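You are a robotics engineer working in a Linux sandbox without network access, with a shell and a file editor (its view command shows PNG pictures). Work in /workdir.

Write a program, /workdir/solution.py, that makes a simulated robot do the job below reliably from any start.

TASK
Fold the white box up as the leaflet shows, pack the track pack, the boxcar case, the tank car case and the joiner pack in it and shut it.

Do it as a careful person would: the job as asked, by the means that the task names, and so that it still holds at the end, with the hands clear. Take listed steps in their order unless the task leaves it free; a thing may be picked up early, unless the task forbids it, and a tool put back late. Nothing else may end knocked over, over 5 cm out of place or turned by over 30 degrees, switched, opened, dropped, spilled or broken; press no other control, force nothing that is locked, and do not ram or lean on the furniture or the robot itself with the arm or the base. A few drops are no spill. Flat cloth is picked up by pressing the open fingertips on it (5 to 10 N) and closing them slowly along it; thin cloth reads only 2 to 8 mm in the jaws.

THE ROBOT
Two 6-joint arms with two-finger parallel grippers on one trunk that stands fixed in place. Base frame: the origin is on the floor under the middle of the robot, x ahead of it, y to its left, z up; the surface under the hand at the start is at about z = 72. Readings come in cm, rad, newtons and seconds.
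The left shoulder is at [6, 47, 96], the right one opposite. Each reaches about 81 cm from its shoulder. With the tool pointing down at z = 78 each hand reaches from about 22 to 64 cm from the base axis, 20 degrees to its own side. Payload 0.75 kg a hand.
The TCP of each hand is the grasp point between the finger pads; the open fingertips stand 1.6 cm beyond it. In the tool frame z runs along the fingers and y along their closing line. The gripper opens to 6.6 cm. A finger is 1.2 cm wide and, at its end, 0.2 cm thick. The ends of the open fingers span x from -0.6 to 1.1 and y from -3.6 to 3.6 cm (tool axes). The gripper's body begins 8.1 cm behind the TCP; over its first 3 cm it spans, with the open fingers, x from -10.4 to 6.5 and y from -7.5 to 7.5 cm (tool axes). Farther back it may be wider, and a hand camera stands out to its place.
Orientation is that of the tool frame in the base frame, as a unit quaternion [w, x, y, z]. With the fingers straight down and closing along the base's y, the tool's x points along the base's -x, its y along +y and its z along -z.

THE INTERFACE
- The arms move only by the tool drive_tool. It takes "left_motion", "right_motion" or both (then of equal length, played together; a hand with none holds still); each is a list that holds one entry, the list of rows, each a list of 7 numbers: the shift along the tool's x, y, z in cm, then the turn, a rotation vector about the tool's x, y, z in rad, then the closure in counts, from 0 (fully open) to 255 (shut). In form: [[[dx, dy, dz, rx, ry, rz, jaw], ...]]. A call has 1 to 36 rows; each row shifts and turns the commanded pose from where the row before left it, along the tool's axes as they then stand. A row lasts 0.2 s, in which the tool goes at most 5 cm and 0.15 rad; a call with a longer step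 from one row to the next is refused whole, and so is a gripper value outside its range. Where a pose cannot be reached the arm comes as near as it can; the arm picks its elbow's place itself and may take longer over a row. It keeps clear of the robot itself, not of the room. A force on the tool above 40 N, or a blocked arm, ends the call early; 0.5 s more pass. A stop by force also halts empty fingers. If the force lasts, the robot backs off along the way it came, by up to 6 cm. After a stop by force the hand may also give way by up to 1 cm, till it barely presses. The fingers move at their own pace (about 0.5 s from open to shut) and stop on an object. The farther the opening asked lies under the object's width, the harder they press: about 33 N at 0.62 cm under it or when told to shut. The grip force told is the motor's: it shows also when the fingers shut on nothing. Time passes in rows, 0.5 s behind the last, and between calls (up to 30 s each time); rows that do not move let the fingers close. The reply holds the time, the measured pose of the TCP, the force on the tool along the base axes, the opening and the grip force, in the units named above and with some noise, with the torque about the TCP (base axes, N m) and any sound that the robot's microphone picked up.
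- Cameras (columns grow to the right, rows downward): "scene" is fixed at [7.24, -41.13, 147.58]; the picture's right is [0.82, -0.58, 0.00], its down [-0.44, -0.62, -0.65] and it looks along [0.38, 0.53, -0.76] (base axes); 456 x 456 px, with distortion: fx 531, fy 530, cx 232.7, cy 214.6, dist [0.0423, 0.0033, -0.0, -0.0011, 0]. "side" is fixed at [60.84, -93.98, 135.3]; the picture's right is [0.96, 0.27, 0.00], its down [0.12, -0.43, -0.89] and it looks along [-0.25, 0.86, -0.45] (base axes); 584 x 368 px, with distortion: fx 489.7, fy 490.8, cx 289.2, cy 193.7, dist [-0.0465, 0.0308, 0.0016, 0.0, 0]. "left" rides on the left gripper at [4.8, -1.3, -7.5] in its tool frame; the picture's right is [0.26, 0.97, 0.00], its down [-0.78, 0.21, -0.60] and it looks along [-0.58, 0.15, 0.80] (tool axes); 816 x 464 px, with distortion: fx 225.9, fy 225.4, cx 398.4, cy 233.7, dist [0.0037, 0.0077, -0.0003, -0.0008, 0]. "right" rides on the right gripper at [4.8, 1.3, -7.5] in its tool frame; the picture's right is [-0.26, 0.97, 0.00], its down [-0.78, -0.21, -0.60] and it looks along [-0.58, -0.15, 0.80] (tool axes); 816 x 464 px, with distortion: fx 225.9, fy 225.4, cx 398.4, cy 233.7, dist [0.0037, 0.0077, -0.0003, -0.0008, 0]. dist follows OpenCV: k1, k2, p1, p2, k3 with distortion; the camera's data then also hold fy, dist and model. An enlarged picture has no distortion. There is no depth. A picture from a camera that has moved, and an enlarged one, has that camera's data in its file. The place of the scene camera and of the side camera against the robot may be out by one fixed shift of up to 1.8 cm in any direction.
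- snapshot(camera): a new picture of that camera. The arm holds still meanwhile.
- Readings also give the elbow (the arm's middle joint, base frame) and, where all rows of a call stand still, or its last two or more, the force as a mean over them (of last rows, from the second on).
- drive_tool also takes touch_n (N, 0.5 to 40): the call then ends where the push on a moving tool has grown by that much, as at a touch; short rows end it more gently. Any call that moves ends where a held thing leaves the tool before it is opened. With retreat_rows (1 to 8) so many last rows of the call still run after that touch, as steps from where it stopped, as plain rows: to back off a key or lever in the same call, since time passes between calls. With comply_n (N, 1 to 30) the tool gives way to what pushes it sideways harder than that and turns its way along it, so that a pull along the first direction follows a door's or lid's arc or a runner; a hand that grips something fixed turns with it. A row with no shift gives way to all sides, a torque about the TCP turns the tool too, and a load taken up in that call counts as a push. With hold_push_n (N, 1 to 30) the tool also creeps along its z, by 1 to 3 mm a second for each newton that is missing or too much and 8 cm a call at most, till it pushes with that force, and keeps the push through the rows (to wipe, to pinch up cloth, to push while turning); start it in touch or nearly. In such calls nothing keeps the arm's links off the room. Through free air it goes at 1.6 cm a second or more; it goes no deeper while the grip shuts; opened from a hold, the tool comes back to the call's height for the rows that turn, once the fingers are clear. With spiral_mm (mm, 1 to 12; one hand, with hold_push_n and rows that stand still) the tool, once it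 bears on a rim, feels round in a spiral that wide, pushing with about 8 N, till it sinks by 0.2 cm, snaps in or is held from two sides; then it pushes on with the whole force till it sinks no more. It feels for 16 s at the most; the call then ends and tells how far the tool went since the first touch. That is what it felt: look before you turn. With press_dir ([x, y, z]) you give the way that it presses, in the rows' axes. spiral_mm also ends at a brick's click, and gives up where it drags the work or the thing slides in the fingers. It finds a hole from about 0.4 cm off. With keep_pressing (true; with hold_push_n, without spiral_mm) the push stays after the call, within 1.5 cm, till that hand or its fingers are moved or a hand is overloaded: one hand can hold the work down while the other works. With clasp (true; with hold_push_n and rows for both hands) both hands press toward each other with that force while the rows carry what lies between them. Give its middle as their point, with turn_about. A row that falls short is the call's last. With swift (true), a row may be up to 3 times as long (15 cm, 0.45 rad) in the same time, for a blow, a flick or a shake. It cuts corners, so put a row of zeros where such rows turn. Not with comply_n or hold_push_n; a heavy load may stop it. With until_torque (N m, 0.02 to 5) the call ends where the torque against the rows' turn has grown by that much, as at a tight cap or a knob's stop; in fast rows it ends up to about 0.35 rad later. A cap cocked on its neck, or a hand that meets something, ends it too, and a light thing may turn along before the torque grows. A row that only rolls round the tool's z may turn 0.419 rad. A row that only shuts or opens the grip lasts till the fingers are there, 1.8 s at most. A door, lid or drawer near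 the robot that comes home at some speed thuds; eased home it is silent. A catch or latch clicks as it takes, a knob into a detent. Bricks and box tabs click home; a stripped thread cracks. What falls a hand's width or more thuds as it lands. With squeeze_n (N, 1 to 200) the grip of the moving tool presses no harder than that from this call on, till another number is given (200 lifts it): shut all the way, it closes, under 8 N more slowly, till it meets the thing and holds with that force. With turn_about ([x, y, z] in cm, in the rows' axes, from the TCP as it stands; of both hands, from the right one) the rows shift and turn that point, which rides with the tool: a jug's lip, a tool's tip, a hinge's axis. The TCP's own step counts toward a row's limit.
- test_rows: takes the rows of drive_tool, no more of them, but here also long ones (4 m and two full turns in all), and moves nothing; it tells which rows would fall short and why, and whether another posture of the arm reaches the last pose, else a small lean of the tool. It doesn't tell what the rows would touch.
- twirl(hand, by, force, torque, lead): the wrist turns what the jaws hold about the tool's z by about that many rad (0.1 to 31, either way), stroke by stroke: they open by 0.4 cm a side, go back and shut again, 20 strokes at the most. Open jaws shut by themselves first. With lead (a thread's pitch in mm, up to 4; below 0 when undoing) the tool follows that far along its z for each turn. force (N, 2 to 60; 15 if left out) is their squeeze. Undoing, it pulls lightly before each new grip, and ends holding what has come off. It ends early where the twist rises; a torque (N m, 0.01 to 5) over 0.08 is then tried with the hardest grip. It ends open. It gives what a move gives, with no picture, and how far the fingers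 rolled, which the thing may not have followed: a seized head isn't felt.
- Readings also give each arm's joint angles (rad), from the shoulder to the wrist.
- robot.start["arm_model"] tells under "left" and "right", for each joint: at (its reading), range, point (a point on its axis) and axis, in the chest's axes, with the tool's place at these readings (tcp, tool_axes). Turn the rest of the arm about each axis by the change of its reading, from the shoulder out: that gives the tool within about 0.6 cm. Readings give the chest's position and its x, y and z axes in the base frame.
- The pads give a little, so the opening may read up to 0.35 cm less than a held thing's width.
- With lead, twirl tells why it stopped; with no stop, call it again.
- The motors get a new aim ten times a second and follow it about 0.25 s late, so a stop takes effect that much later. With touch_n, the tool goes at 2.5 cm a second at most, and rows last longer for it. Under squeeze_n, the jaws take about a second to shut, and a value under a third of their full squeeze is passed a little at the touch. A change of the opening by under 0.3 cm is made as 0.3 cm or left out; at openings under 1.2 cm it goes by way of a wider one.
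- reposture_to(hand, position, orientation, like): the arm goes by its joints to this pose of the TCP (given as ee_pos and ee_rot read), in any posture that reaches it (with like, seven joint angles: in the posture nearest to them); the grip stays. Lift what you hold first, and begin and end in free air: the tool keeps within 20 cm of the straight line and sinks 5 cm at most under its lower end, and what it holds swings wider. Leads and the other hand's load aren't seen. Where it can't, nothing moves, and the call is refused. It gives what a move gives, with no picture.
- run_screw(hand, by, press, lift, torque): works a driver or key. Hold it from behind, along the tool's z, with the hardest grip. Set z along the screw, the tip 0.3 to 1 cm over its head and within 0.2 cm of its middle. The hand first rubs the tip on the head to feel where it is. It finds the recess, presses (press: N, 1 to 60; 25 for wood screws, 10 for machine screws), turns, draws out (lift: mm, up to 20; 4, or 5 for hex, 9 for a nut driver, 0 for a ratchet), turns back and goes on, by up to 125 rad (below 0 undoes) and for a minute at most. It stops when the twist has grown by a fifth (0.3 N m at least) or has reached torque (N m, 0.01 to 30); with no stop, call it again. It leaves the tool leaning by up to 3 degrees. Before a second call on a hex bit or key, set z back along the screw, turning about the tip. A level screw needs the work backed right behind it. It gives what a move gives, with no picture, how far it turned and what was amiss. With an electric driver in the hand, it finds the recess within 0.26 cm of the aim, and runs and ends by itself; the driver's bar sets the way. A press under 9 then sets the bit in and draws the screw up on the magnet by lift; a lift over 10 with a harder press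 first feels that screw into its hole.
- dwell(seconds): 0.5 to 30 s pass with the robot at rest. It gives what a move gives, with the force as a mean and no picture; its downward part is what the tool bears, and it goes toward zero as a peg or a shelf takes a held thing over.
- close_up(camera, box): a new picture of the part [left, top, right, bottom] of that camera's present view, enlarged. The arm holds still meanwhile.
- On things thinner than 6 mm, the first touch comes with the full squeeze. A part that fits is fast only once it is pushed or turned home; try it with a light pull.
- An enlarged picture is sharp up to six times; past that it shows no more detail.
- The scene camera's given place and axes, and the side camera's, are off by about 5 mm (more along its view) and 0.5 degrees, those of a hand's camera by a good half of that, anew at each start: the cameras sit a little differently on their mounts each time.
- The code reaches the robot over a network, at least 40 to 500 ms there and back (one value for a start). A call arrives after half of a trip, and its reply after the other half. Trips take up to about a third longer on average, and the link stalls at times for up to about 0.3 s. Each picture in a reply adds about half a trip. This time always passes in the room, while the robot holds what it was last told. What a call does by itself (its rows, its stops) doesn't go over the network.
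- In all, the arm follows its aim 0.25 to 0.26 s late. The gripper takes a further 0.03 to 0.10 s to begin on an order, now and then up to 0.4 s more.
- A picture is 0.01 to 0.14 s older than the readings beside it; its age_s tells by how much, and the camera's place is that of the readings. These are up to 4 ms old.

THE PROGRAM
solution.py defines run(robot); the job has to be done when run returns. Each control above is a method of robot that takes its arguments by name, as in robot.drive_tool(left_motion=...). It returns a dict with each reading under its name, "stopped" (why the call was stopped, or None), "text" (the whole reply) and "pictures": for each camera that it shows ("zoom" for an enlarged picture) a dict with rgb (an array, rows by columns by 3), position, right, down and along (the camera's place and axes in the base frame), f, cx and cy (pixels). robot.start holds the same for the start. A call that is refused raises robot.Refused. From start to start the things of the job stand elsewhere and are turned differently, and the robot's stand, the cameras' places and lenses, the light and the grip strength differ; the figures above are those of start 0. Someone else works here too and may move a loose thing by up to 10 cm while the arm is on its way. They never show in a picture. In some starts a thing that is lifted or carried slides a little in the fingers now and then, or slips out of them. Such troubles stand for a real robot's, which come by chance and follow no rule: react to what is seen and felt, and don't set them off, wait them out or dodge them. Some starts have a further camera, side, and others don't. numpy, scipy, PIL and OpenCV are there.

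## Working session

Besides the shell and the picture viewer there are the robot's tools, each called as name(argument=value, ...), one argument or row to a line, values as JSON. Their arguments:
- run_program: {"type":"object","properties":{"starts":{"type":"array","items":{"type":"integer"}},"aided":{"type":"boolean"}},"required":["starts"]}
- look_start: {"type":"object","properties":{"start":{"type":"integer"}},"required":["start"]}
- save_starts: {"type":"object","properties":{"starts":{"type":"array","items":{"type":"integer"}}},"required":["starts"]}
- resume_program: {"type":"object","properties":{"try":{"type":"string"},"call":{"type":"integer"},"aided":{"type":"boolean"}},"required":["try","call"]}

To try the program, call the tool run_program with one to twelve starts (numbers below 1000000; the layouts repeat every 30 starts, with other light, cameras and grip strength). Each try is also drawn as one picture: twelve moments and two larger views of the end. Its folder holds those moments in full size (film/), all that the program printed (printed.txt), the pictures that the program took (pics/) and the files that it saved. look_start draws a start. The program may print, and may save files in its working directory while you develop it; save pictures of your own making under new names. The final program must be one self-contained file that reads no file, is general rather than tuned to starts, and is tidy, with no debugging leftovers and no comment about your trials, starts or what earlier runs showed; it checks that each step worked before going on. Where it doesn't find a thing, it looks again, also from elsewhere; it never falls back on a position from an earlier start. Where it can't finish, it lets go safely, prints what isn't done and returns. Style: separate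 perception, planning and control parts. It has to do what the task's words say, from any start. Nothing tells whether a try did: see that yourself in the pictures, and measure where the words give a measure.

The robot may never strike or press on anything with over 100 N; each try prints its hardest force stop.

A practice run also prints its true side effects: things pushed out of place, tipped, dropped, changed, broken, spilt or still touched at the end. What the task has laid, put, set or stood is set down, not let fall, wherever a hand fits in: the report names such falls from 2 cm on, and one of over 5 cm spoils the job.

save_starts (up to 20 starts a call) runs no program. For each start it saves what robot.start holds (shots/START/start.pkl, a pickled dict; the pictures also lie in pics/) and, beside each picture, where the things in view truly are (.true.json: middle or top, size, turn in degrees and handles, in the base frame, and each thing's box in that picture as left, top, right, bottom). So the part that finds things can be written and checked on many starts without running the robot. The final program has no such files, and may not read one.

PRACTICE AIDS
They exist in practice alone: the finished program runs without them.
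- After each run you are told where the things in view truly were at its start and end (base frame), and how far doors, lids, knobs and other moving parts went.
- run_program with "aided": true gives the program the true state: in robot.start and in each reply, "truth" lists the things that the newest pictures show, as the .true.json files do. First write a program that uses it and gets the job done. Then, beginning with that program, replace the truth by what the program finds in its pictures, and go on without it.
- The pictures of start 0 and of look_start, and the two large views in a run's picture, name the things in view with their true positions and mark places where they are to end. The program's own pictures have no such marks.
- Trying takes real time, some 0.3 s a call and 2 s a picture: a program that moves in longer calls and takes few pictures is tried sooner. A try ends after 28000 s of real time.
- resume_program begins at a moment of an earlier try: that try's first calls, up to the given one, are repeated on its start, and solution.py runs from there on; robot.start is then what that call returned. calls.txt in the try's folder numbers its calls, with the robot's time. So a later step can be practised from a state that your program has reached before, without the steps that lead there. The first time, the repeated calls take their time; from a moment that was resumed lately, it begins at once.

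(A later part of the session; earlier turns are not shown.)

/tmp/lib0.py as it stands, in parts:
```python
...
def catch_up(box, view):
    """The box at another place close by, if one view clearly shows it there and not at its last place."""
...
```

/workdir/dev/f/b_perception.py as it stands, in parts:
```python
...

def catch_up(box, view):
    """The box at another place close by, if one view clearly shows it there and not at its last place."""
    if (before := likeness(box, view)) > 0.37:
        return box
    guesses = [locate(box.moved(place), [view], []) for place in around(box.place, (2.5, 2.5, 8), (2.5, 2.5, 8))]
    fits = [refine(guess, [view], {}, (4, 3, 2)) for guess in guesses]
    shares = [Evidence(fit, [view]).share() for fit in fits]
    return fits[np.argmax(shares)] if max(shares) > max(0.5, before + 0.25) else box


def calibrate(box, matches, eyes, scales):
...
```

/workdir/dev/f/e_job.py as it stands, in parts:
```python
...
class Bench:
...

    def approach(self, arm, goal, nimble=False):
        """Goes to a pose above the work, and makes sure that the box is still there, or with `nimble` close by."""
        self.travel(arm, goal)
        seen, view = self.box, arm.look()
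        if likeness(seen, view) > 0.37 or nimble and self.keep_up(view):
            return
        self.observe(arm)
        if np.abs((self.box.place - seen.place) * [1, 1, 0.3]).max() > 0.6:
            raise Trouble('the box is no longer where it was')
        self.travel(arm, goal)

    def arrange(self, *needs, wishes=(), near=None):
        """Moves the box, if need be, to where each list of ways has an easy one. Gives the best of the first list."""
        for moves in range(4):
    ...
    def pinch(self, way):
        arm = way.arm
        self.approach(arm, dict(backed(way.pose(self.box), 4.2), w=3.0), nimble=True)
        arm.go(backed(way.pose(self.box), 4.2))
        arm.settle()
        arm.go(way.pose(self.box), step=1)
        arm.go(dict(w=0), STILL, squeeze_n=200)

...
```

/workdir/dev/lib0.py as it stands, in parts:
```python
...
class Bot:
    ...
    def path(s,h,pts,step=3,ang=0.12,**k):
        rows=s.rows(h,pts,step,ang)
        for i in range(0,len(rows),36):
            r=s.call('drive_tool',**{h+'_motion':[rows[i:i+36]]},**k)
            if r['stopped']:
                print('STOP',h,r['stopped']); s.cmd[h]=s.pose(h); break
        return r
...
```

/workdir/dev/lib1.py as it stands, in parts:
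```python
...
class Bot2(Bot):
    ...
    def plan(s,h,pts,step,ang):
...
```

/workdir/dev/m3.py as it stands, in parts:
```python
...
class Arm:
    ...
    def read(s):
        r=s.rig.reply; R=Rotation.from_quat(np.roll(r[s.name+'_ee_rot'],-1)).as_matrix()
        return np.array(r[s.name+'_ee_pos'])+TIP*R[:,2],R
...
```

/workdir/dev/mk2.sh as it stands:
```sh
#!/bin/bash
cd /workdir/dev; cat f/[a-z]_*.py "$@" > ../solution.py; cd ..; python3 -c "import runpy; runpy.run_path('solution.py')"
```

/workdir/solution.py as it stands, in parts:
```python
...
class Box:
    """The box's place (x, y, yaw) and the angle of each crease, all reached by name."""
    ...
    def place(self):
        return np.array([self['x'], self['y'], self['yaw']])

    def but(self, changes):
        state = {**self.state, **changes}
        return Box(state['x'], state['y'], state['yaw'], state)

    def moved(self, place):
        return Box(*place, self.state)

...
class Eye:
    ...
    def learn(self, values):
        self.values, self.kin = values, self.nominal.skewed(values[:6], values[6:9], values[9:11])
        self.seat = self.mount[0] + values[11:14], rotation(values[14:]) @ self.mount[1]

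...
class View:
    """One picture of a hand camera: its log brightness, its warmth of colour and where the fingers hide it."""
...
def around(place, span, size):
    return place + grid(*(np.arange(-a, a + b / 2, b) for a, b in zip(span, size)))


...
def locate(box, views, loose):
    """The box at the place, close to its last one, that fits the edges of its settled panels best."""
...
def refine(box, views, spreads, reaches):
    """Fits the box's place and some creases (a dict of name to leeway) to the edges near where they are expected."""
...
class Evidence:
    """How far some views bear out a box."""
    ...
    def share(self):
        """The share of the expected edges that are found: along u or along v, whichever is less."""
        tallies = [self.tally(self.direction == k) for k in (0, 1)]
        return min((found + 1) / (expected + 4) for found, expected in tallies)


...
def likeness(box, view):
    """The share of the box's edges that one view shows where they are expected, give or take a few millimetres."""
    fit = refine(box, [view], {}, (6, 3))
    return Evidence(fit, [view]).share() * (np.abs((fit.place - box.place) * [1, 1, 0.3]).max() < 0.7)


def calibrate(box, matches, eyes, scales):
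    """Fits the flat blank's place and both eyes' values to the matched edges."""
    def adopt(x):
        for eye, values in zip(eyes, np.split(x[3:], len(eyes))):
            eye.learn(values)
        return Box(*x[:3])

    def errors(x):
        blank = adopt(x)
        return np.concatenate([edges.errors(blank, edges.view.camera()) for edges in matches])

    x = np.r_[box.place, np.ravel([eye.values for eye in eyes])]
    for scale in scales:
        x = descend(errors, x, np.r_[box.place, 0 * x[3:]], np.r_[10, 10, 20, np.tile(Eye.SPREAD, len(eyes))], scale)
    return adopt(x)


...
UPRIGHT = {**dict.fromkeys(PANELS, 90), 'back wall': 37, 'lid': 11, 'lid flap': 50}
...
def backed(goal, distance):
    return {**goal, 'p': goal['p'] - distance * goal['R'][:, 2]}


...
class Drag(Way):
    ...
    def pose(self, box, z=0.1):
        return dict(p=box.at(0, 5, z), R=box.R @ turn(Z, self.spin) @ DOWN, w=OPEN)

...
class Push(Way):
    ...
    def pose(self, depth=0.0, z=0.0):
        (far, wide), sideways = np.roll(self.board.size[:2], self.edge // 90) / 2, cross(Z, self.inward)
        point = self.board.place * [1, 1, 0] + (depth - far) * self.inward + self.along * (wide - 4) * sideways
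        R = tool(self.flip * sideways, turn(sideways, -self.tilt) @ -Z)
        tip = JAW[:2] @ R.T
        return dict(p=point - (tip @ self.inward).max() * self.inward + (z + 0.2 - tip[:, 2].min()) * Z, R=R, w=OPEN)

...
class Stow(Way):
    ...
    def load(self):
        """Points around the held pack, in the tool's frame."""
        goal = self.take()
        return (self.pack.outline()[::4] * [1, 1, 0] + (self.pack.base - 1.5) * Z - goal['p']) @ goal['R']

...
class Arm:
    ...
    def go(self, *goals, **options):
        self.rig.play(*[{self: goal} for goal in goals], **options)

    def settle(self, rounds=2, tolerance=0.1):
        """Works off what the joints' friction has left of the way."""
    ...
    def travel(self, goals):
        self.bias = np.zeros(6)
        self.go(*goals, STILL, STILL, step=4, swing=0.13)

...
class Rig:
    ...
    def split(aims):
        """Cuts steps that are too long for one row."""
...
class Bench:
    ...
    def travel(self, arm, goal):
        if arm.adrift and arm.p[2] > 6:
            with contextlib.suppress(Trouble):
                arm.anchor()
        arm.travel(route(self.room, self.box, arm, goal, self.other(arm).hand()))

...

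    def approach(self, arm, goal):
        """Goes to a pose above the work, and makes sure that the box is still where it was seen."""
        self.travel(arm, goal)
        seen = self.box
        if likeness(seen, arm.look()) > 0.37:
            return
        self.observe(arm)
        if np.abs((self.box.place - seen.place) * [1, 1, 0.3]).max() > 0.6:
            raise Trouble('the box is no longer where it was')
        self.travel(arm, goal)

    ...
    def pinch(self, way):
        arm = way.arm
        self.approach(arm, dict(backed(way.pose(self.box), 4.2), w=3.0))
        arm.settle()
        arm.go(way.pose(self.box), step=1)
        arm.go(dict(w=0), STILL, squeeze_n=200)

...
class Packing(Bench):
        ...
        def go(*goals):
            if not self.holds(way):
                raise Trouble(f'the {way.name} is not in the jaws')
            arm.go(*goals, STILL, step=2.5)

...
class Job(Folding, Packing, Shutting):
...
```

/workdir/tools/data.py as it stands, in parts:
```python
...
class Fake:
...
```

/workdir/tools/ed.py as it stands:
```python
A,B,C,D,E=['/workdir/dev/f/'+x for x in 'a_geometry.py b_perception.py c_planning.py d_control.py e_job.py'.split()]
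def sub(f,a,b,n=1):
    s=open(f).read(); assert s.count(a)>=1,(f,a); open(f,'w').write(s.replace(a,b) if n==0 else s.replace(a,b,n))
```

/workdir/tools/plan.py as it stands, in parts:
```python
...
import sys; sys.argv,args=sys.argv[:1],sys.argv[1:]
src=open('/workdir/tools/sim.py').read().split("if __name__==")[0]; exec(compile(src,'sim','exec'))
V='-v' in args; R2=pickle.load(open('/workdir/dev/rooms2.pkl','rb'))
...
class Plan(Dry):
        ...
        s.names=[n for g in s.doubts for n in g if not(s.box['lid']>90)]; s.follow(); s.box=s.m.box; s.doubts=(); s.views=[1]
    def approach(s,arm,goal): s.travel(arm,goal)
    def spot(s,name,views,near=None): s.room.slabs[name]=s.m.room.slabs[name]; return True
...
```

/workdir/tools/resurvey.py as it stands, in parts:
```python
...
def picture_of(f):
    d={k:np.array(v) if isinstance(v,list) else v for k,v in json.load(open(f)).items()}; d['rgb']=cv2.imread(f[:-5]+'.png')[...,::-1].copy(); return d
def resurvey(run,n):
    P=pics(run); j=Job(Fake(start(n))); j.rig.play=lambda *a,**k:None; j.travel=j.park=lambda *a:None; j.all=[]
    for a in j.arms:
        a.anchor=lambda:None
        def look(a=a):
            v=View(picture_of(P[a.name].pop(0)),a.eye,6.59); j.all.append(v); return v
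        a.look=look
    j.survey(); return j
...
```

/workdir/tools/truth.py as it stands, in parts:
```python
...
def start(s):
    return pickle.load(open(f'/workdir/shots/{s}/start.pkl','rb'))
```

View /workdir/pics/t.png

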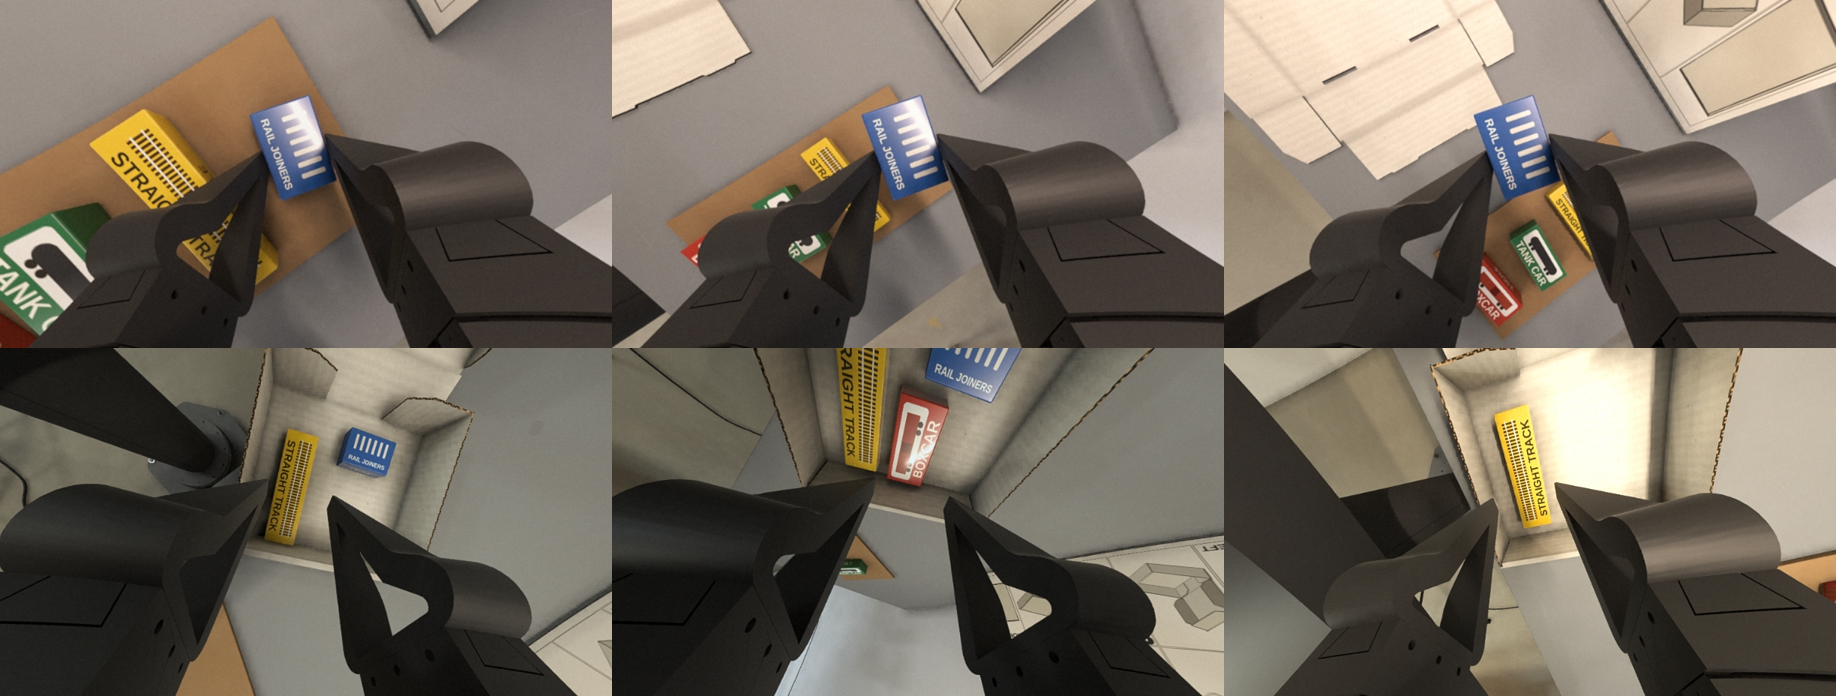

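```bash
cd /workdir; cp dev/f_074/*.py dev/f/; cat > /tmp/e.py <<'EOF'
import sys; sys.path.insert(0,'/workdir/tools')
from ed import *
sub(B,'''def calibrate(box, matches, eyes, scales):
''','''def catch_up(box, view):
    """The box at a place close to its last one where one view clearly shows it, or None."""
    guesses = [locate(box.moved(place), [view], []) for place in around(box.place, (2.5, 2.5, 8), (2.5, 2.5, 8))]
    fits = [refine(guess, [view], {}, (4, 3, 2)) for guess in guesses]
    shares = [Evidence(fit, [view]).share() for fit in fits]
    return fits[np.argmax(shares)] if max(shares) > 0.58 else None


def calibrate(box, matches, eyes, scales):
''')
sub(E,'''    def approach(self, arm, goal):
        """Goes to a pose above the work, and makes sure that the box is still where it was seen."""
        self.travel(arm, goal)
        seen = self.box
        if likeness(seen, arm.look()) > 0.37:
            return
''','''    def approach(self, arm, goal, nimble=False):
        """Goes to a pose above the work, and makes sure that the box is still where it was seen.

        With `nimble`, it also does if the box is seen to have crept on a little: its new place is noted.
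        """
        self.travel(arm, goal)
        seen, view = self.box, arm.look()
        if likeness(seen, view) > 0.37:
            return
        if nimble and (crept := catch_up(seen, view)):
            self.box = crept
            return
''')
sub(E,'''        self.approach(arm, dict(backed(way.pose(self.box), 4.2), w=3.0))
        arm.settle()
''','''        self.approach(arm, dict(backed(way.pose(self.box), 4.2), w=3.0), nimble=True)
        arm.go(backed(way.pose(self.box), 4.2))
        arm.settle()
''')
sub('/workdir/tools/plan.py','def approach(s,arm,goal):','def approach(s,arm,goal,nimble=False):')
EOF
python3 /tmp/e.py; dev/mk2.sh; awk 'length>120' solution.py | wc -l; diff dev/solution_074.py solution.py; grep -n "__len__\|__bool__" solution.py
cat > /tmp/cu2.py <<'EOF'
import sys,time; runs=sys.argv[1:]; sys.argv=sys.argv[:1]
exec(open('/workdir/tools/resurvey.py').read().split("if __name__")[0])
j=Job(Fake(start(133)))
for a,v in zip(j.arms,pickle.load(open('/tmp/v133.pkl','rb'))): a.eye.learn(v)
np.set_printoptions(suppress=True); rng=np.random.default_rng(1)
A={**UPRIGHT,'back wall':30,'lid':13}
for k,seen in ((884,(41.54,14.46,24.78)),(896,(41.65,16.99,35.13)),(908,(41.61,19.36,44.87)),(935,(40.85,14.5,20.54)),(951,(41.35,17.73,32.99)),(964,(41.47,19.85,41.4))):
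    v=View(picture_of(f'/workdir/runs/074_start133/pics/{k}_left.json'),j.left.eye,3.0); box=Box(*seen).but(A); f=catch_up(box,v); out=[]
    for i in range(6):
        r=catch_up(box.moved(f.place+rng.uniform(-1,1,3)*[9,9,25]),v); out.append('none' if not r else '%.1f'%np.abs((r.place-f.place)*[1,1,0.3]).max())
    print(k,f.place.round(2),'far starts:',out,flush=True)
EOF
(OMP_NUM_THREADS=1 python3 /tmp/cu2.py > /tmp/p1.txt 2>&1 & OMP_NUM_THREADS=1 python3 tools/plan.py 23 > /tmp/p2.txt 2>&1; wait); cat /tmp/p1.txt /tmp/p2.txt
```

```text
0
655a656,663
> def catch_up(box, view):
>     """The box at a place close to its last one where one view clearly shows it, or None."""
>     guesses = [locate(box.moved(place), [view], []) for place in around(box.place, (2.5, 2.5, 8), (2.5, 2.5, 8))]
>     fits = [refine(guess, [view], {}, (4, 3, 2)) for guess in guesses]
>     shares = [Evidence(fit, [view]).share() for fit in fits]
>     return fits[np.argmax(shares)] if max(shares) > 0.58 else None
> 
> 
1879,1880c1887,1891
<     def approach(self, arm, goal):
<         """Goes to a pose above the work, and makes sure that the box is still where it was seen."""
---
>     def approach(self, arm, goal, nimble=False):
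>         """Goes to a pose above the work, and makes sure that the box is still where it was seen.
> 
>         With `nimble`, it also does if the box is seen to have crept on a little: its new place is noted.
>         """
1882,1883c1893,1897
<         seen = self.box
<         if likeness(seen, arm.look()) > 0.37:
---
>         seen, view = self.box, arm.look()
>         if likeness(seen, view) > 0.37:
>             return
>         if nimble and (crept := catch_up(seen, view)):
>             self.box = crept
1954c1968,1969
<         self.approach(arm, dict(backed(way.pose(self.box), 4.2), w=3.0))
---
>         self.approach(arm, dict(backed(way.pose(self.box), 4.2), w=3.0), nimble=True)
>         arm.go(backed(way.pose(self.box), 4.2))
884 [41.64 15.89 31.2 ] far starts: ['none', 'none', 'none', 'none', '0.0', 'none']
896 [41.65 18.51 40.8 ] far starts: ['none', 'none', 'none', 'none', 'none', 'none']
908 [41.46 20.35 48.7 ] far starts: ['none', 'none', '0.5', '0.1', 'none', 'none']
935 [40.92 15.67 23.98] far starts: ['none', 'none', 'none', 'none', 'none', 'none']
951 [41.48 18.91 37.32] far starts: ['none', 'none', 'none', 'none', 'none', 'none']
964 [41.23 20.99 45.08] far starts: ['none', 'none', 'none', '0.0', 'none', '0.0']
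LAYOUT 23
  undone [] shifts 8 relays 0 low [] robot 1079 cpu 80
```

```bash
cd /workdir; rm -rf dev/f_075; cp -r dev/f dev/f_075; cp solution.py dev/solution_075.py
```

```text
(no output)
```

run_program(
  starts=[163,143,121,122,123,127,129,135,137,138,140,146],
)

```text
start 163: the program ran to its end; ended at 3213 s after 1246 calls; force stops 0; side effects: none; picture: runs/077_start163/film.png
truly, at the start (base frame, cm): white box middle [48.8, 28.7, 72.1], turned -4.0 degrees; track pack middle [48.5, -7.9, 73.5], turned 70.0 degrees; white box inside top [48.8, 28.8, 72.2], turned -4.0 degrees; boxcar case middle [61.4, -13.3, 73.6], turned 71.0 degrees; tank car case middle [54.9, -10.6, 73.6], turned 64.0 degrees; joiner pack middle [42.0, -5.3, 73.6], turned 62.0 degrees; white box left front ear middle [36.4, 18.4, 72.1], turned to -0.0 degrees (shut 90.0, open 0.0); white box left side middle [37.1, 29.5, 72.1], turned to -0.0 degrees (shut 90.0, open 0.0); packing board middle [51.7, -9.3, 72.3], turned 68.0 degrees; white box front wall middle [48.0, 17.6, 72.1], turned to -0.0 degrees (shut 90.0, open 0.0); white box wall top middle [47.8, 14.8, 72.1], turned to -0.0 degrees (shut 90.0, open 0.0); white box inner wall middle [47.6, 12.0, 72.1], turned to 0.0 degrees (shut 90.0, open 0.0); white box left back ear middle [38.0, 40.4, 72.1], turned to 0.0 degrees (shut 90.0, open 0.0); white box right front ear middle [59.7, 16.7, 72.1], turned to -0.0 degrees (shut 90.0, open 0.0); white box back wall middle [49.6, 39.7, 72.1], turned to -0.0 degrees (shut 90.0, open 0.0); white box right side middle [60.5, 27.8, 72.1], turned to -0.0 degrees (shut 90.0, open 0.0)
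truly, at the end (base frame, cm): white box middle [39.9, 13.6, 72.1], turned 17.0 degrees; track pack middle [35.3, 11.9, 73.1], turned -70.0 degrees; white box inside top [39.8, 13.7, 72.2], turned 17.0 degrees; boxcar case middle [39.6, 10.5, 73.2], turned 109.0 degrees; tank car case middle [44.8, 12.3, 73.2], turned 108.0 degrees; joiner pack middle [40.7, 18.5, 73.2], turned 15.0 degrees; white box back wall middle [37.3, 21.8, 74.7], turned to 88.0 degrees (shut 90.0, open 0.0); white box left back ear middle [31.4, 19.6, 74.7], turned to 89.6 degrees (shut 90.0, open 0.0); white box right back ear middle [43.5, 23.4, 74.7], turned to 89.5 degrees (shut 90.0, open 0.0); white box lid middle [39.7, 14.1, 77.0], turned to 94.1 degrees (shut 90.0, open 0.0); white box left lid wing middle [31.7, 11.4, 74.9], turned to 99.0 degrees (shut 90.0, open 0.0); packing board middle [51.7, -9.3, 72.3], turned 68.0 degrees; white box left side middle [31.1, 10.9, 74.7], turned to 89.5 degrees (shut 90.0, open 0.0); white box right lid wing middle [48.0, 16.4, 74.9], turned to 93.8 degrees (shut 90.0, open 0.0); white box right side middle [48.6, 16.3, 74.7], turned to 89.5 degrees (shut 90.0, open 0.0)
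truly, parts that move: white box left front ear turns from 90 (shut) to 0 (open) degrees: -0 at the start, -31 to 156.7 on the way, 89.6 at the end; white box left side turns from 90 (shut) to 0 (open) degrees: -0 at the start, -0 to 150.7 on the way, 89.5 at the end; white box front wall turns from 90 (shut) to 0 (open) degrees: -0 at the start, -4.3 to 90.5 on the way, 89.5 at the end; white box wall top turns from 90 (shut) to 0 (open) degrees: -0 at the start, -0.2 to 101.6 on the way, 89.8 at the end; white box inner wall turns from 90 (shut) to 0 (open) degrees: 0 at the start, -0.1 to 95.6 on the way, 89.4 at the end; white box left back ear turns from 90 (shut) to 0 (open) degrees: 0 at the start, -30.9 to 155.2 on the way, 89.6 at the end; white box right front ear turns from 90 (shut) to 0 (open) degrees: -0 at the start, -22.5 to 156.1 on the way, 89.6 at the end; white box back wall turns from 90 (shut) to 0 (open) degrees: -0 at the start, -1.1 to 90.5 on the way, 88 at the end
Trying to make room: no hand can reach the board
Trying to make room: no hand can reach the board
Trying to make room: no hand can reach the board
Trying to raise the back wall: the back wall does not stay up
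Trying to pack the box: the joiner pack has moved
The box is folded, packed and shut.

start 143: the program ran to its end; ended at 2562 s after 1018 calls; force stops 0; side effects: none; picture: runs/077_start143/film.png
truly, at the start (base frame, cm): white box middle [48.2, 18.5, 72.1], turned -8.0 degrees; track pack middle [54.4, -15.3, 73.5], turned -91.0 degrees; white box inside top [48.2, 18.7, 72.2], turned -8.0 degrees; boxcar case middle [40.4, -14.6, 73.6], turned -90.0 degrees; tank car case middle [47.4, -15.0, 73.6], turned -97.0 degrees; joiner pack middle [61.4, -15.6, 73.6], turned -99.0 degrees; white box left side middle [36.6, 20.1, 72.1], turned to 0.0 degrees (shut 90.0, open 0.0); white box left front ear middle [35.1, 9.1, 72.1], turned to -0.0 degrees (shut 90.0, open 0.0); white box left back ear middle [38.1, 31.0, 72.1], turned to 0.0 degrees (shut 90.0, open 0.0); white box front wall middle [46.7, 7.6, 72.1], turned to -0.0 degrees (shut 90.0, open 0.0); white box back wall middle [49.7, 29.5, 72.1], turned to -0.0 degrees (shut 90.0, open 0.0); white box wall top middle [46.3, 4.8, 72.1], turned to -0.0 degrees (shut 90.0, open 0.0); white box inner wall middle [45.9, 2.0, 72.1], turned to -0.0 degrees (shut 90.0, open 0.0); packing board middle [50.9, -15.1, 72.3], turned -93.0 degrees; white box right side middle [59.8, 17.0, 72.1], turned to 0.0 degrees (shut 90.0, open 0.0); white box left lid wing middle [40.4, 41.9, 72.1], turned to 0.0 degrees (shut 90.0, open 0.0)
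truly, at the end (base frame, cm): white box middle [39.7, 4.2, 72.1], turned -3.0 degrees; track pack middle [34.9, 4.6, 73.1], turned -93.0 degrees; white box inside top [39.7, 4.4, 72.2], turned -3.0 degrees; boxcar case middle [38.3, 2.9, 73.2], turned -93.0 degrees; tank car case middle [43.8, 2.7, 73.2], turned -94.0 degrees; joiner pack middle [42.5, 10.1, 73.2], turned -6.0 degrees; white box wall top middle [39.3, -4.0, 77.3], turned to 88.1 degrees (shut 90.0, open 0.0); packing board middle [50.9, -15.1, 72.3], turned -93.0 degrees; white box left front ear middle [33.1, -3.7, 74.7], turned to 89.6 degrees (shut 90.0, open 0.0); white box front wall middle [39.3, -4.2, 74.7], turned to 89.5 degrees (shut 90.0, open 0.0); white box inner wall middle [39.3, -3.7, 74.8], turned to 91.1 degrees (shut 90.0, open 0.0); white box lid flap middle [39.3, -3.4, 74.6], turned to 85.8 degrees (shut 90.0, open 0.0); white box right front ear middle [45.5, -4.3, 74.7], turned to 89.6 degrees (shut 90.0, open 0.0); white box left back ear middle [33.7, 12.8, 74.7], turned to 89.5 degrees (shut 90.0, open 0.0); white box back wall middle [40.1, 12.8, 74.7], turned to 87.8 degrees (shut 90.0, open 0.0)
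truly, parts that move: white box left side turns from 90 (shut) to 0 (open) degrees: 0 at the start, 0 to 152.6 on the way, 89.5 at the end; white box left front ear turns from 90 (shut) to 0 (open) degrees: -0 at the start, -45.7 to 157.4 on the way, 89.6 at the end; white box left back ear turns from 90 (shut) to 0 (open) degrees: 0 at the start, -45.7 to 155.1 on the way, 89.5 at the end; white box front wall turns from 90 (shut) to 0 (open) degrees: -0 at the start, -3.5 to 90.5 on the way, 89.5 at the end; white box back wall turns from 90 (shut) to 0 (open) degrees: -0 at the start, -1.5 to 90.5 on the way, 87.8 at the end; white box wall top turns from 90 (shut) to 0 (open) degrees: -0 at the start, -0.2 to 102.1 on the way, 88.1 at the end; white box inner wall turns from 90 (shut) to 0 (open) degrees: -0 at the start, -0.1 to 105.3 on the way, 91.1 at the end; white box right side turns from 90 (shut) to 0 (open) degrees: 0 at the start, 0 to 150.4 on the way, 89.5 at the end
Trying to pack the box: the tank car case has moved
The box is folded, packed and shut.

start 121: the program ran to its end; ended at 2569 s after 1002 calls; force stops 0; side effects: none; picture: runs/077_start121/film.png
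truly, at the start (base frame, cm): white box middle [41.6, 10.6, 72.1], turned 13.0 degrees; track pack middle [38.6, -19.7, 73.5], turned -62.0 degrees; white box inside top [41.6, 10.7, 72.2], turned 13.0 degrees; boxcar case middle [26.0, -25.7, 73.6], turned -61.0 degrees; tank car case middle [32.3, -22.7, 73.6], turned -68.0 degrees; joiner pack middle [45.0, -16.7, 73.6], turned -70.0 degrees; white box left front ear middle [32.7, -2.9, 72.1], turned to -0.0 degrees (shut 90.0, open 0.0); white box left side middle [30.2, 8.0, 72.1], turned to -0.0 degrees (shut 90.0, open 0.0); white box front wall middle [44.1, -0.2, 72.1], turned to -0.0 degrees (shut 90.0, open 0.0); white box wall top middle [44.7, -3.0, 72.1], turned to -0.0 degrees (shut 90.0, open 0.0); white box inner wall middle [45.3, -5.7, 72.1], turned to 0.0 degrees (shut 90.0, open 0.0); packing board middle [35.5, -21.2, 72.3], turned -64.0 degrees; white box left back ear middle [27.8, 18.7, 72.1], turned to 0.0 degrees (shut 90.0, open 0.0); white box back wall middle [39.2, 21.4, 72.1], turned to -0.0 degrees (shut 90.0, open 0.0); white box right front ear middle [55.5, 2.3, 72.1], turned to -0.0 degrees (shut 90.0, open 0.0); white box right side middle [53.1, 13.2, 72.1], turned to -0.0 degrees (shut 90.0, open 0.0)
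truly, at the end (base frame, cm): white box middle [38.7, 3.9, 72.1], turned -4.0 degrees; track pack middle [33.5, 4.2, 73.1], turned -95.0 degrees; white box inside top [38.7, 4.1, 72.2], turned -4.0 degrees; boxcar case middle [37.0, 2.0, 73.2], turned -98.0 degrees; tank car case middle [42.6, 2.0, 73.2], turned -97.0 degrees; joiner pack middle [42.6, 8.8, 73.2], turned -8.0 degrees; packing board middle [35.5, -21.3, 72.3], turned -65.0 degrees; white box wall top middle [38.2, -4.3, 77.3], turned to 89.4 degrees (shut 90.0, open 0.0); white box left front ear middle [32.0, -3.9, 74.7], turned to 89.6 degrees (shut 90.0, open 0.0); white box front wall middle [38.2, -4.5, 74.7], turned to 89.5 degrees (shut 90.0, open 0.0); white box inner wall middle [38.2, -4.0, 74.7], turned to 89.8 degrees (shut 90.0, open 0.0); white box lid flap middle [38.2, -3.7, 74.5], turned to 87.0 degrees (shut 90.0, open 0.0); white box right front ear middle [44.4, -4.7, 74.7], turned to 89.6 degrees (shut 90.0, open 0.0); white box left back ear middle [32.9, 12.6, 74.7], turned to 89.5 degrees (shut 90.0, open 0.0); white box back wall middle [39.3, 12.4, 74.7], turned to 89.1 degrees (shut 90.0, open 0.0)
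truly, parts that move: white box left front ear turns from 90 (shut) to 0 (open) degrees: -0 at the start, -27.7 to 157 on the way, 89.6 at the end; white box left side turns from 90 (shut) to 0 (open) degrees: -0 at the start, -0 to 149.2 on the way, 89.4 at the end; white box front wall turns from 90 (shut) to 0 (open) degrees: -0 at the start, -1.5 to 90.5 on the way, 89.5 at the end; white box wall top turns from 90 (shut) to 0 (open) degrees: -0 at the start, -0.2 to 102.2 on the way, 89.4 at the end; white box inner wall turns from 90 (shut) to 0 (open) degrees: 0 at the start, -0.1 to 94.3 on the way, 89.8 at the end; white box left back ear turns from 90 (shut) to 0 (open) degrees: 0 at the start, -27.7 to 154.1 on the way, 89.5 at the end; white box back wall turns from 90 (shut) to 0 (open) degrees: -0 at the start, -2 to 90.5 on the way, 89.1 at the end; white box right front ear turns from 90 (shut) to 0 (open) degrees: -0 at the start, -46.8 to 154.5 on the way, 89.6 at the end
Trying to pack the box: the boxcar case is not in the jaws
The box is folded, packed and shut.

start 122: the program ran to its end; ended at 2626 s after 1063 calls; force stops 0; side effects: none; picture: runs/077_start122/film.png
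truly, at the start (base frame, cm): white box middle [40.1, 28.5, 72.1], turned 29.0 degrees; track pack middle [46.7, -8.8, 73.5], turned -102.0 degrees; white box inside top [40.1, 28.6, 72.2], turned 29.0 degrees; boxcar case middle [33.0, -5.6, 73.6], turned -101.0 degrees; tank car case middle [39.9, -7.2, 73.6], turned -108.0 degrees; joiner pack middle [53.5, -10.5, 73.6], turned -110.0 degrees; white box front wall middle [45.5, 18.9, 72.1], turned to -0.0 degrees (shut 90.0, open 0.0); white box wall top middle [46.9, 16.4, 72.1], turned to -0.0 degrees (shut 90.0, open 0.0); white box left front ear middle [35.4, 13.1, 72.1], turned to -0.0 degrees (shut 90.0, open 0.0); packing board middle [43.3, -8.0, 72.3], turned -104.0 degrees; white box left side middle [29.9, 22.8, 72.1], turned to 0.0 degrees (shut 90.0, open 0.0); white box inner wall middle [48.3, 14.0, 72.1], turned to -0.0 degrees (shut 90.0, open 0.0); white box right front ear middle [55.7, 24.5, 72.1], turned to -0.0 degrees (shut 90.0, open 0.0); white box right side middle [50.3, 34.3, 72.1], turned to -0.0 degrees (shut 90.0, open 0.0); white box back wall middle [34.7, 38.2, 72.1], turned to -0.0 degrees (shut 90.0, open 0.0); white box left back ear middle [24.5, 32.4, 72.1], turned to 0.0 degrees (shut 90.0, open 0.0)
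truly, at the end (base frame, cm): white box middle [29.3, 10.7, 72.1], turned 1.0 degrees; track pack middle [24.5, 10.9, 73.1], turned -88.0 degrees; white box inside top [29.3, 10.9, 72.2], turned 1.0 degrees; boxcar case middle [28.3, 8.0, 73.2], turned -85.0 degrees; tank car case middle [33.5, 8.3, 73.2], turned -86.0 degrees; joiner pack middle [31.6, 16.3, 73.2], turned 1.0 degrees; white box back wall middle [29.2, 19.3, 74.7], turned to 87.8 degrees (shut 90.0, open 0.0); white box left back ear middle [22.9, 18.9, 74.7], turned to 89.5 degrees (shut 90.0, open 0.0); white box right back ear middle [35.5, 19.0, 74.7], turned to 89.5 degrees (shut 90.0, open 0.0); packing board middle [42.5, -11.4, 72.3], turned -102.0 degrees; white box lid middle [29.3, 11.3, 77.1], turned to 93.4 degrees (shut 90.0, open 0.0); white box wall top middle [29.4, 2.5, 77.3], turned to 88.3 degrees (shut 90.0, open 0.0); white box left lid wing middle [20.8, 10.9, 75.1], turned to 98.3 degrees (shut 90.0, open 0.0); white box right lid wing middle [38.1, 11.0, 75.1], turned to 88.1 degrees (shut 90.0, open 0.0); white box left side middle [20.2, 10.6, 74.7], turned to 89.9 degrees (shut 90.0, open 0.0); white box right side middle [38.4, 10.8, 74.7], turned to 89.9 degrees (shut 90.0, open 0.0)
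truly, parts that move: white box front wall turns from 90 (shut) to 0 (open) degrees: -0 at the start, -2 to 90.5 on the way, 89.5 at the end; white box wall top turns from 90 (shut) to 0 (open) degrees: -0 at the start, -0.3 to 102.4 on the way, 88.3 at the end; white box left front ear turns from 90 (shut) to 0 (open) degrees: -0 at the start, -38.2 to 157.6 on the way, 89.6 at the end; white box left side turns from 90 (shut) to 0 (open) degrees: 0 at the start, 0 to 152.2 on the way, 89.9 at the end; white box inner wall turns from 90 (shut) to 0 (open) degrees: -0 at the start, -0.1 to 97.7 on the way, 90.9 at the end; white box right front ear turns from 90 (shut) to 0 (open) degrees: -0 at the start, -44.7 to 157.7 on the way, 89.6 at the end; white box right side turns from 90 (shut) to 0 (open) degrees: -0 at the start, -0 to 152.7 on the way, 89.9 at the end; white box back wall turns from 90 (shut) to 0 (open) degrees: -0 at the start, -0.9 to 90.5 on the way, 87.8 at the end
The box is folded, packed and shut.

start 123: the program ran to its end; ended at 2643 s after 969 calls; force stops 0; side effects: none; picture: runs/077_start123/film.png
truly, at the start (base frame, cm): white box middle [47.4, 24.8, 72.1], turned -11.0 degrees; track pack middle [47.5, -4.9, 73.5], turned -97.0 degrees; white box inside top [47.4, 25.0, 72.2], turned -11.0 degrees; boxcar case middle [33.6, -2.7, 73.6], turned -96.0 degrees; tank car case middle [40.6, -3.8, 73.6], turned -103.0 degrees; joiner pack middle [54.4, -6.0, 73.6], turned -105.0 degrees; white box left side middle [35.9, 27.1, 72.1], turned to 0.0 degrees (shut 90.0, open 0.0); white box left front ear middle [33.8, 16.1, 72.1], turned to -0.0 degrees (shut 90.0, open 0.0); packing board middle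 [44.0, -4.4, 72.3], turned -99.0 degrees; white box left back ear middle [38.0, 37.9, 72.1], turned to 0.0 degrees (shut 90.0, open 0.0); white box front wall middle [45.2, 14.0, 72.1], turned to -0.0 degrees (shut 90.0, open 0.0); white box wall top middle [44.7, 11.2, 72.1], turned to -0.0 degrees (shut 90.0, open 0.0); white box inner wall middle [44.2, 8.4, 72.1], turned to -0.0 degrees (shut 90.0, open 0.0); white box back wall middle [49.5, 35.7, 72.1], turned to -0.0 degrees (shut 90.0, open 0.0); white box right side middle [58.9, 22.6, 72.1], turned to 0.0 degrees (shut 90.0, open 0.0); white box right front ear middle [56.7, 11.7, 72.1], turned to -0.0 degrees (shut 90.0, open 0.0)
truly, at the end (base frame, cm): white box middle [34.9, 12.4, 72.1], turned 7.0 degrees; track pack middle [30.1, 11.6, 73.1], turned -82.0 degrees; white box inside top [34.9, 12.5, 72.2], turned 7.0 degrees; boxcar case middle [34.5, 9.9, 73.2], turned -76.0 degrees; tank car case middle [39.7, 10.8, 73.2], turned -80.0 degrees; joiner pack middle [36.6, 17.9, 73.2], turned 7.0 degrees; white box back wall middle [33.8, 20.9, 74.7], turned to 87.8 degrees (shut 90.0, open 0.0); white box left back ear middle [27.6, 19.7, 74.7], turned to 89.7 degrees (shut 90.0, open 0.0); white box right back ear middle [40.1, 21.4, 74.7], turned to 89.7 degrees (shut 90.0, open 0.0); white box lid middle [34.8, 12.9, 77.0], turned to 94.3 degrees (shut 90.0, open 0.0); packing board middle [43.5, -8.0, 72.3], turned -98.0 degrees; white box left lid wing middle [26.4, 11.5, 74.9], turned to 96.8 degrees (shut 90.0, open 0.0); white box left side middle [25.9, 11.2, 74.7], turned to 89.5 degrees (shut 90.0, open 0.0); white box right lid wing middle [43.3, 13.7, 74.9], turned to 97.1 degrees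 (shut 90.0, open 0.0); white box right side middle [44.0, 13.6, 74.7], turned to 89.5 degrees (shut 90.0, open 0.0)
truly, parts that move: white box left side turns from 90 (shut) to 0 (open) degrees: 0 at the start, 0 to 151 on the way, 89.5 at the end; white box left front ear turns from 90 (shut) to 0 (open) degrees: -0 at the start, -35.5 to 156.8 on the way, 89.6 at the end; white box left back ear turns from 90 (shut) to 0 (open) degrees: 0 at the start, -35.4 to 153 on the way, 89.7 at the end; white box front wall turns from 90 (shut) to 0 (open) degrees: -0 at the start, -2.9 to 90.5 on the way, 89.5 at the end; white box wall top turns from 90 (shut) to 0 (open) degrees: -0 at the start, -0.2 to 102.1 on the way, 88 at the end; white box inner wall turns from 90 (shut) to 0 (open) degrees: -0 at the start, -0.2 to 105.5 on the way, 91.2 at the end; white box back wall turns from 90 (shut) to 0 (open) degrees: -0 at the start, -1.4 to 90.5 on the way, 87.8 at the end; white box right side turns from 90 (shut) to 0 (open) degrees: 0 at the start, 0 to 156.4 on the way, 89.5 at the end
The box is folded, packed and shut.

start 127: the program ran to its end; ended at 2455 s after 1003 calls; force stops 0; side effects: none; picture: runs/077_start127/film.png
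truly, at the start (base frame, cm): white box middle [42.2, 20.7, 72.1], turned -16.0 degrees; track pack middle [39.8, -16.4, 73.5], turned 85.0 degrees; white box inside top [42.3, 20.8, 72.2], turned -16.0 degrees; boxcar case middle [53.7, -18.0, 73.6], turned 86.0 degrees; tank car case middle [46.8, -17.2, 73.6], turned 79.0 degrees; joiner pack middle [32.9, -15.5, 73.6], turned 77.0 degrees; packing board middle [43.3, -16.8, 72.3], turned 83.0 degrees; white box front wall middle [39.2, 10.1, 72.1], turned to -0.0 degrees (shut 90.0, open 0.0); white box wall top middle [38.4, 7.3, 72.1], turned to -0.0 degrees (shut 90.0, open 0.0); white box left front ear middle [28.0, 13.2, 72.1], turned to -0.0 degrees (shut 90.0, open 0.0); white box inner wall middle [37.7, 4.7, 72.1], turned to -0.0 degrees (shut 90.0, open 0.0); white box left side middle [31.0, 23.9, 72.1], turned to 0.0 degrees (shut 90.0, open 0.0); white box right front ear middle [50.4, 6.8, 72.1], turned to -0.0 degrees (shut 90.0, open 0.0); white box right side middle [53.5, 17.5, 72.1], turned to 0.0 degrees (shut 90.0, open 0.0); white box back wall middle [45.2, 31.4, 72.1], turned to -0.0 degrees (shut 90.0, open 0.0); white box left back ear middle [34.0, 34.5, 72.1], turned to 0.0 degrees (shut 90.0, open 0.0)
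truly, at the end (base frame, cm): white box middle [41.1, 3.1, 72.1], turned -10.0 degrees; track pack middle [35.8, 3.9, 73.1], turned 79.0 degrees; white box inside top [41.1, 3.2, 72.2], turned -10.0 degrees; boxcar case middle [39.0, 2.2, 73.2], turned 79.0 degrees; tank car case middle [44.5, 0.9, 73.2], turned 77.0 degrees; joiner pack middle [45.8, 7.6, 73.2], turned 170.0 degrees; packing board middle [43.3, -16.8, 72.3], turned 83.0 degrees; white box wall top middle [39.6, -5.0, 77.3], turned to 87.5 degrees (shut 90.0, open 0.0); white box left front ear middle [33.5, -3.9, 74.7], turned to 89.6 degrees (shut 90.0, open 0.0); white box front wall middle [39.6, -5.2, 74.7], turned to 89.5 degrees (shut 90.0, open 0.0); white box inner wall middle [39.7, -4.7, 74.8], turned to 91.7 degrees (shut 90.0, open 0.0); white box lid flap middle [39.7, -4.4, 74.6], turned to 86.9 degrees (shut 90.0, open 0.0); white box right front ear middle [45.7, -6.1, 74.7], turned to 89.6 degrees (shut 90.0, open 0.0); white box left back ear middle [36.2, 12.3, 74.7], turned to 90.5 degrees (shut 90.0, open 0.0); white box back wall middle [42.6, 11.5, 74.7], turned to 88.5 degrees (shut 90.0, open 0.0)
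truly, parts that move: white box front wall turns from 90 (shut) to 0 (open) degrees: -0 at the start, -2.8 to 90.5 on the way, 89.5 at the end; white box wall top turns from 90 (shut) to 0 (open) degrees: -0 at the start, -0.2 to 102.1 on the way, 87.5 at the end; white box left front ear turns from 90 (shut) to 0 (open) degrees: -0 at the start, -36.8 to 156.3 on the way, 89.6 at the end; white box inner wall turns from 90 (shut) to 0 (open) degrees: -0 at the start, -0.1 to 105.2 on the way, 91.7 at the end; white box left side turns from 90 (shut) to 0 (open) degrees: 0 at the start, 0 to 153.5 on the way, 89.4 at the end; white box right front ear turns from 90 (shut) to 0 (open) degrees: -0 at the start, -44.5 to 156.4 on the way, 89.6 at the end; white box right side turns from 90 (shut) to 0 (open) degrees: 0 at the start, 0 to 152.5 on the way, 89.4 at the end; white box back wall turns from 90 (shut) to 0 (open) degrees: -0 at the start, -1.6 to 90.5 on the way, 88.5 at the end
The box is folded, packed and shut.

start 129: the program ran to its end; ended at 2506 s after 927 calls; force stops 0; side effects: none; picture: runs/077_start129/film.png
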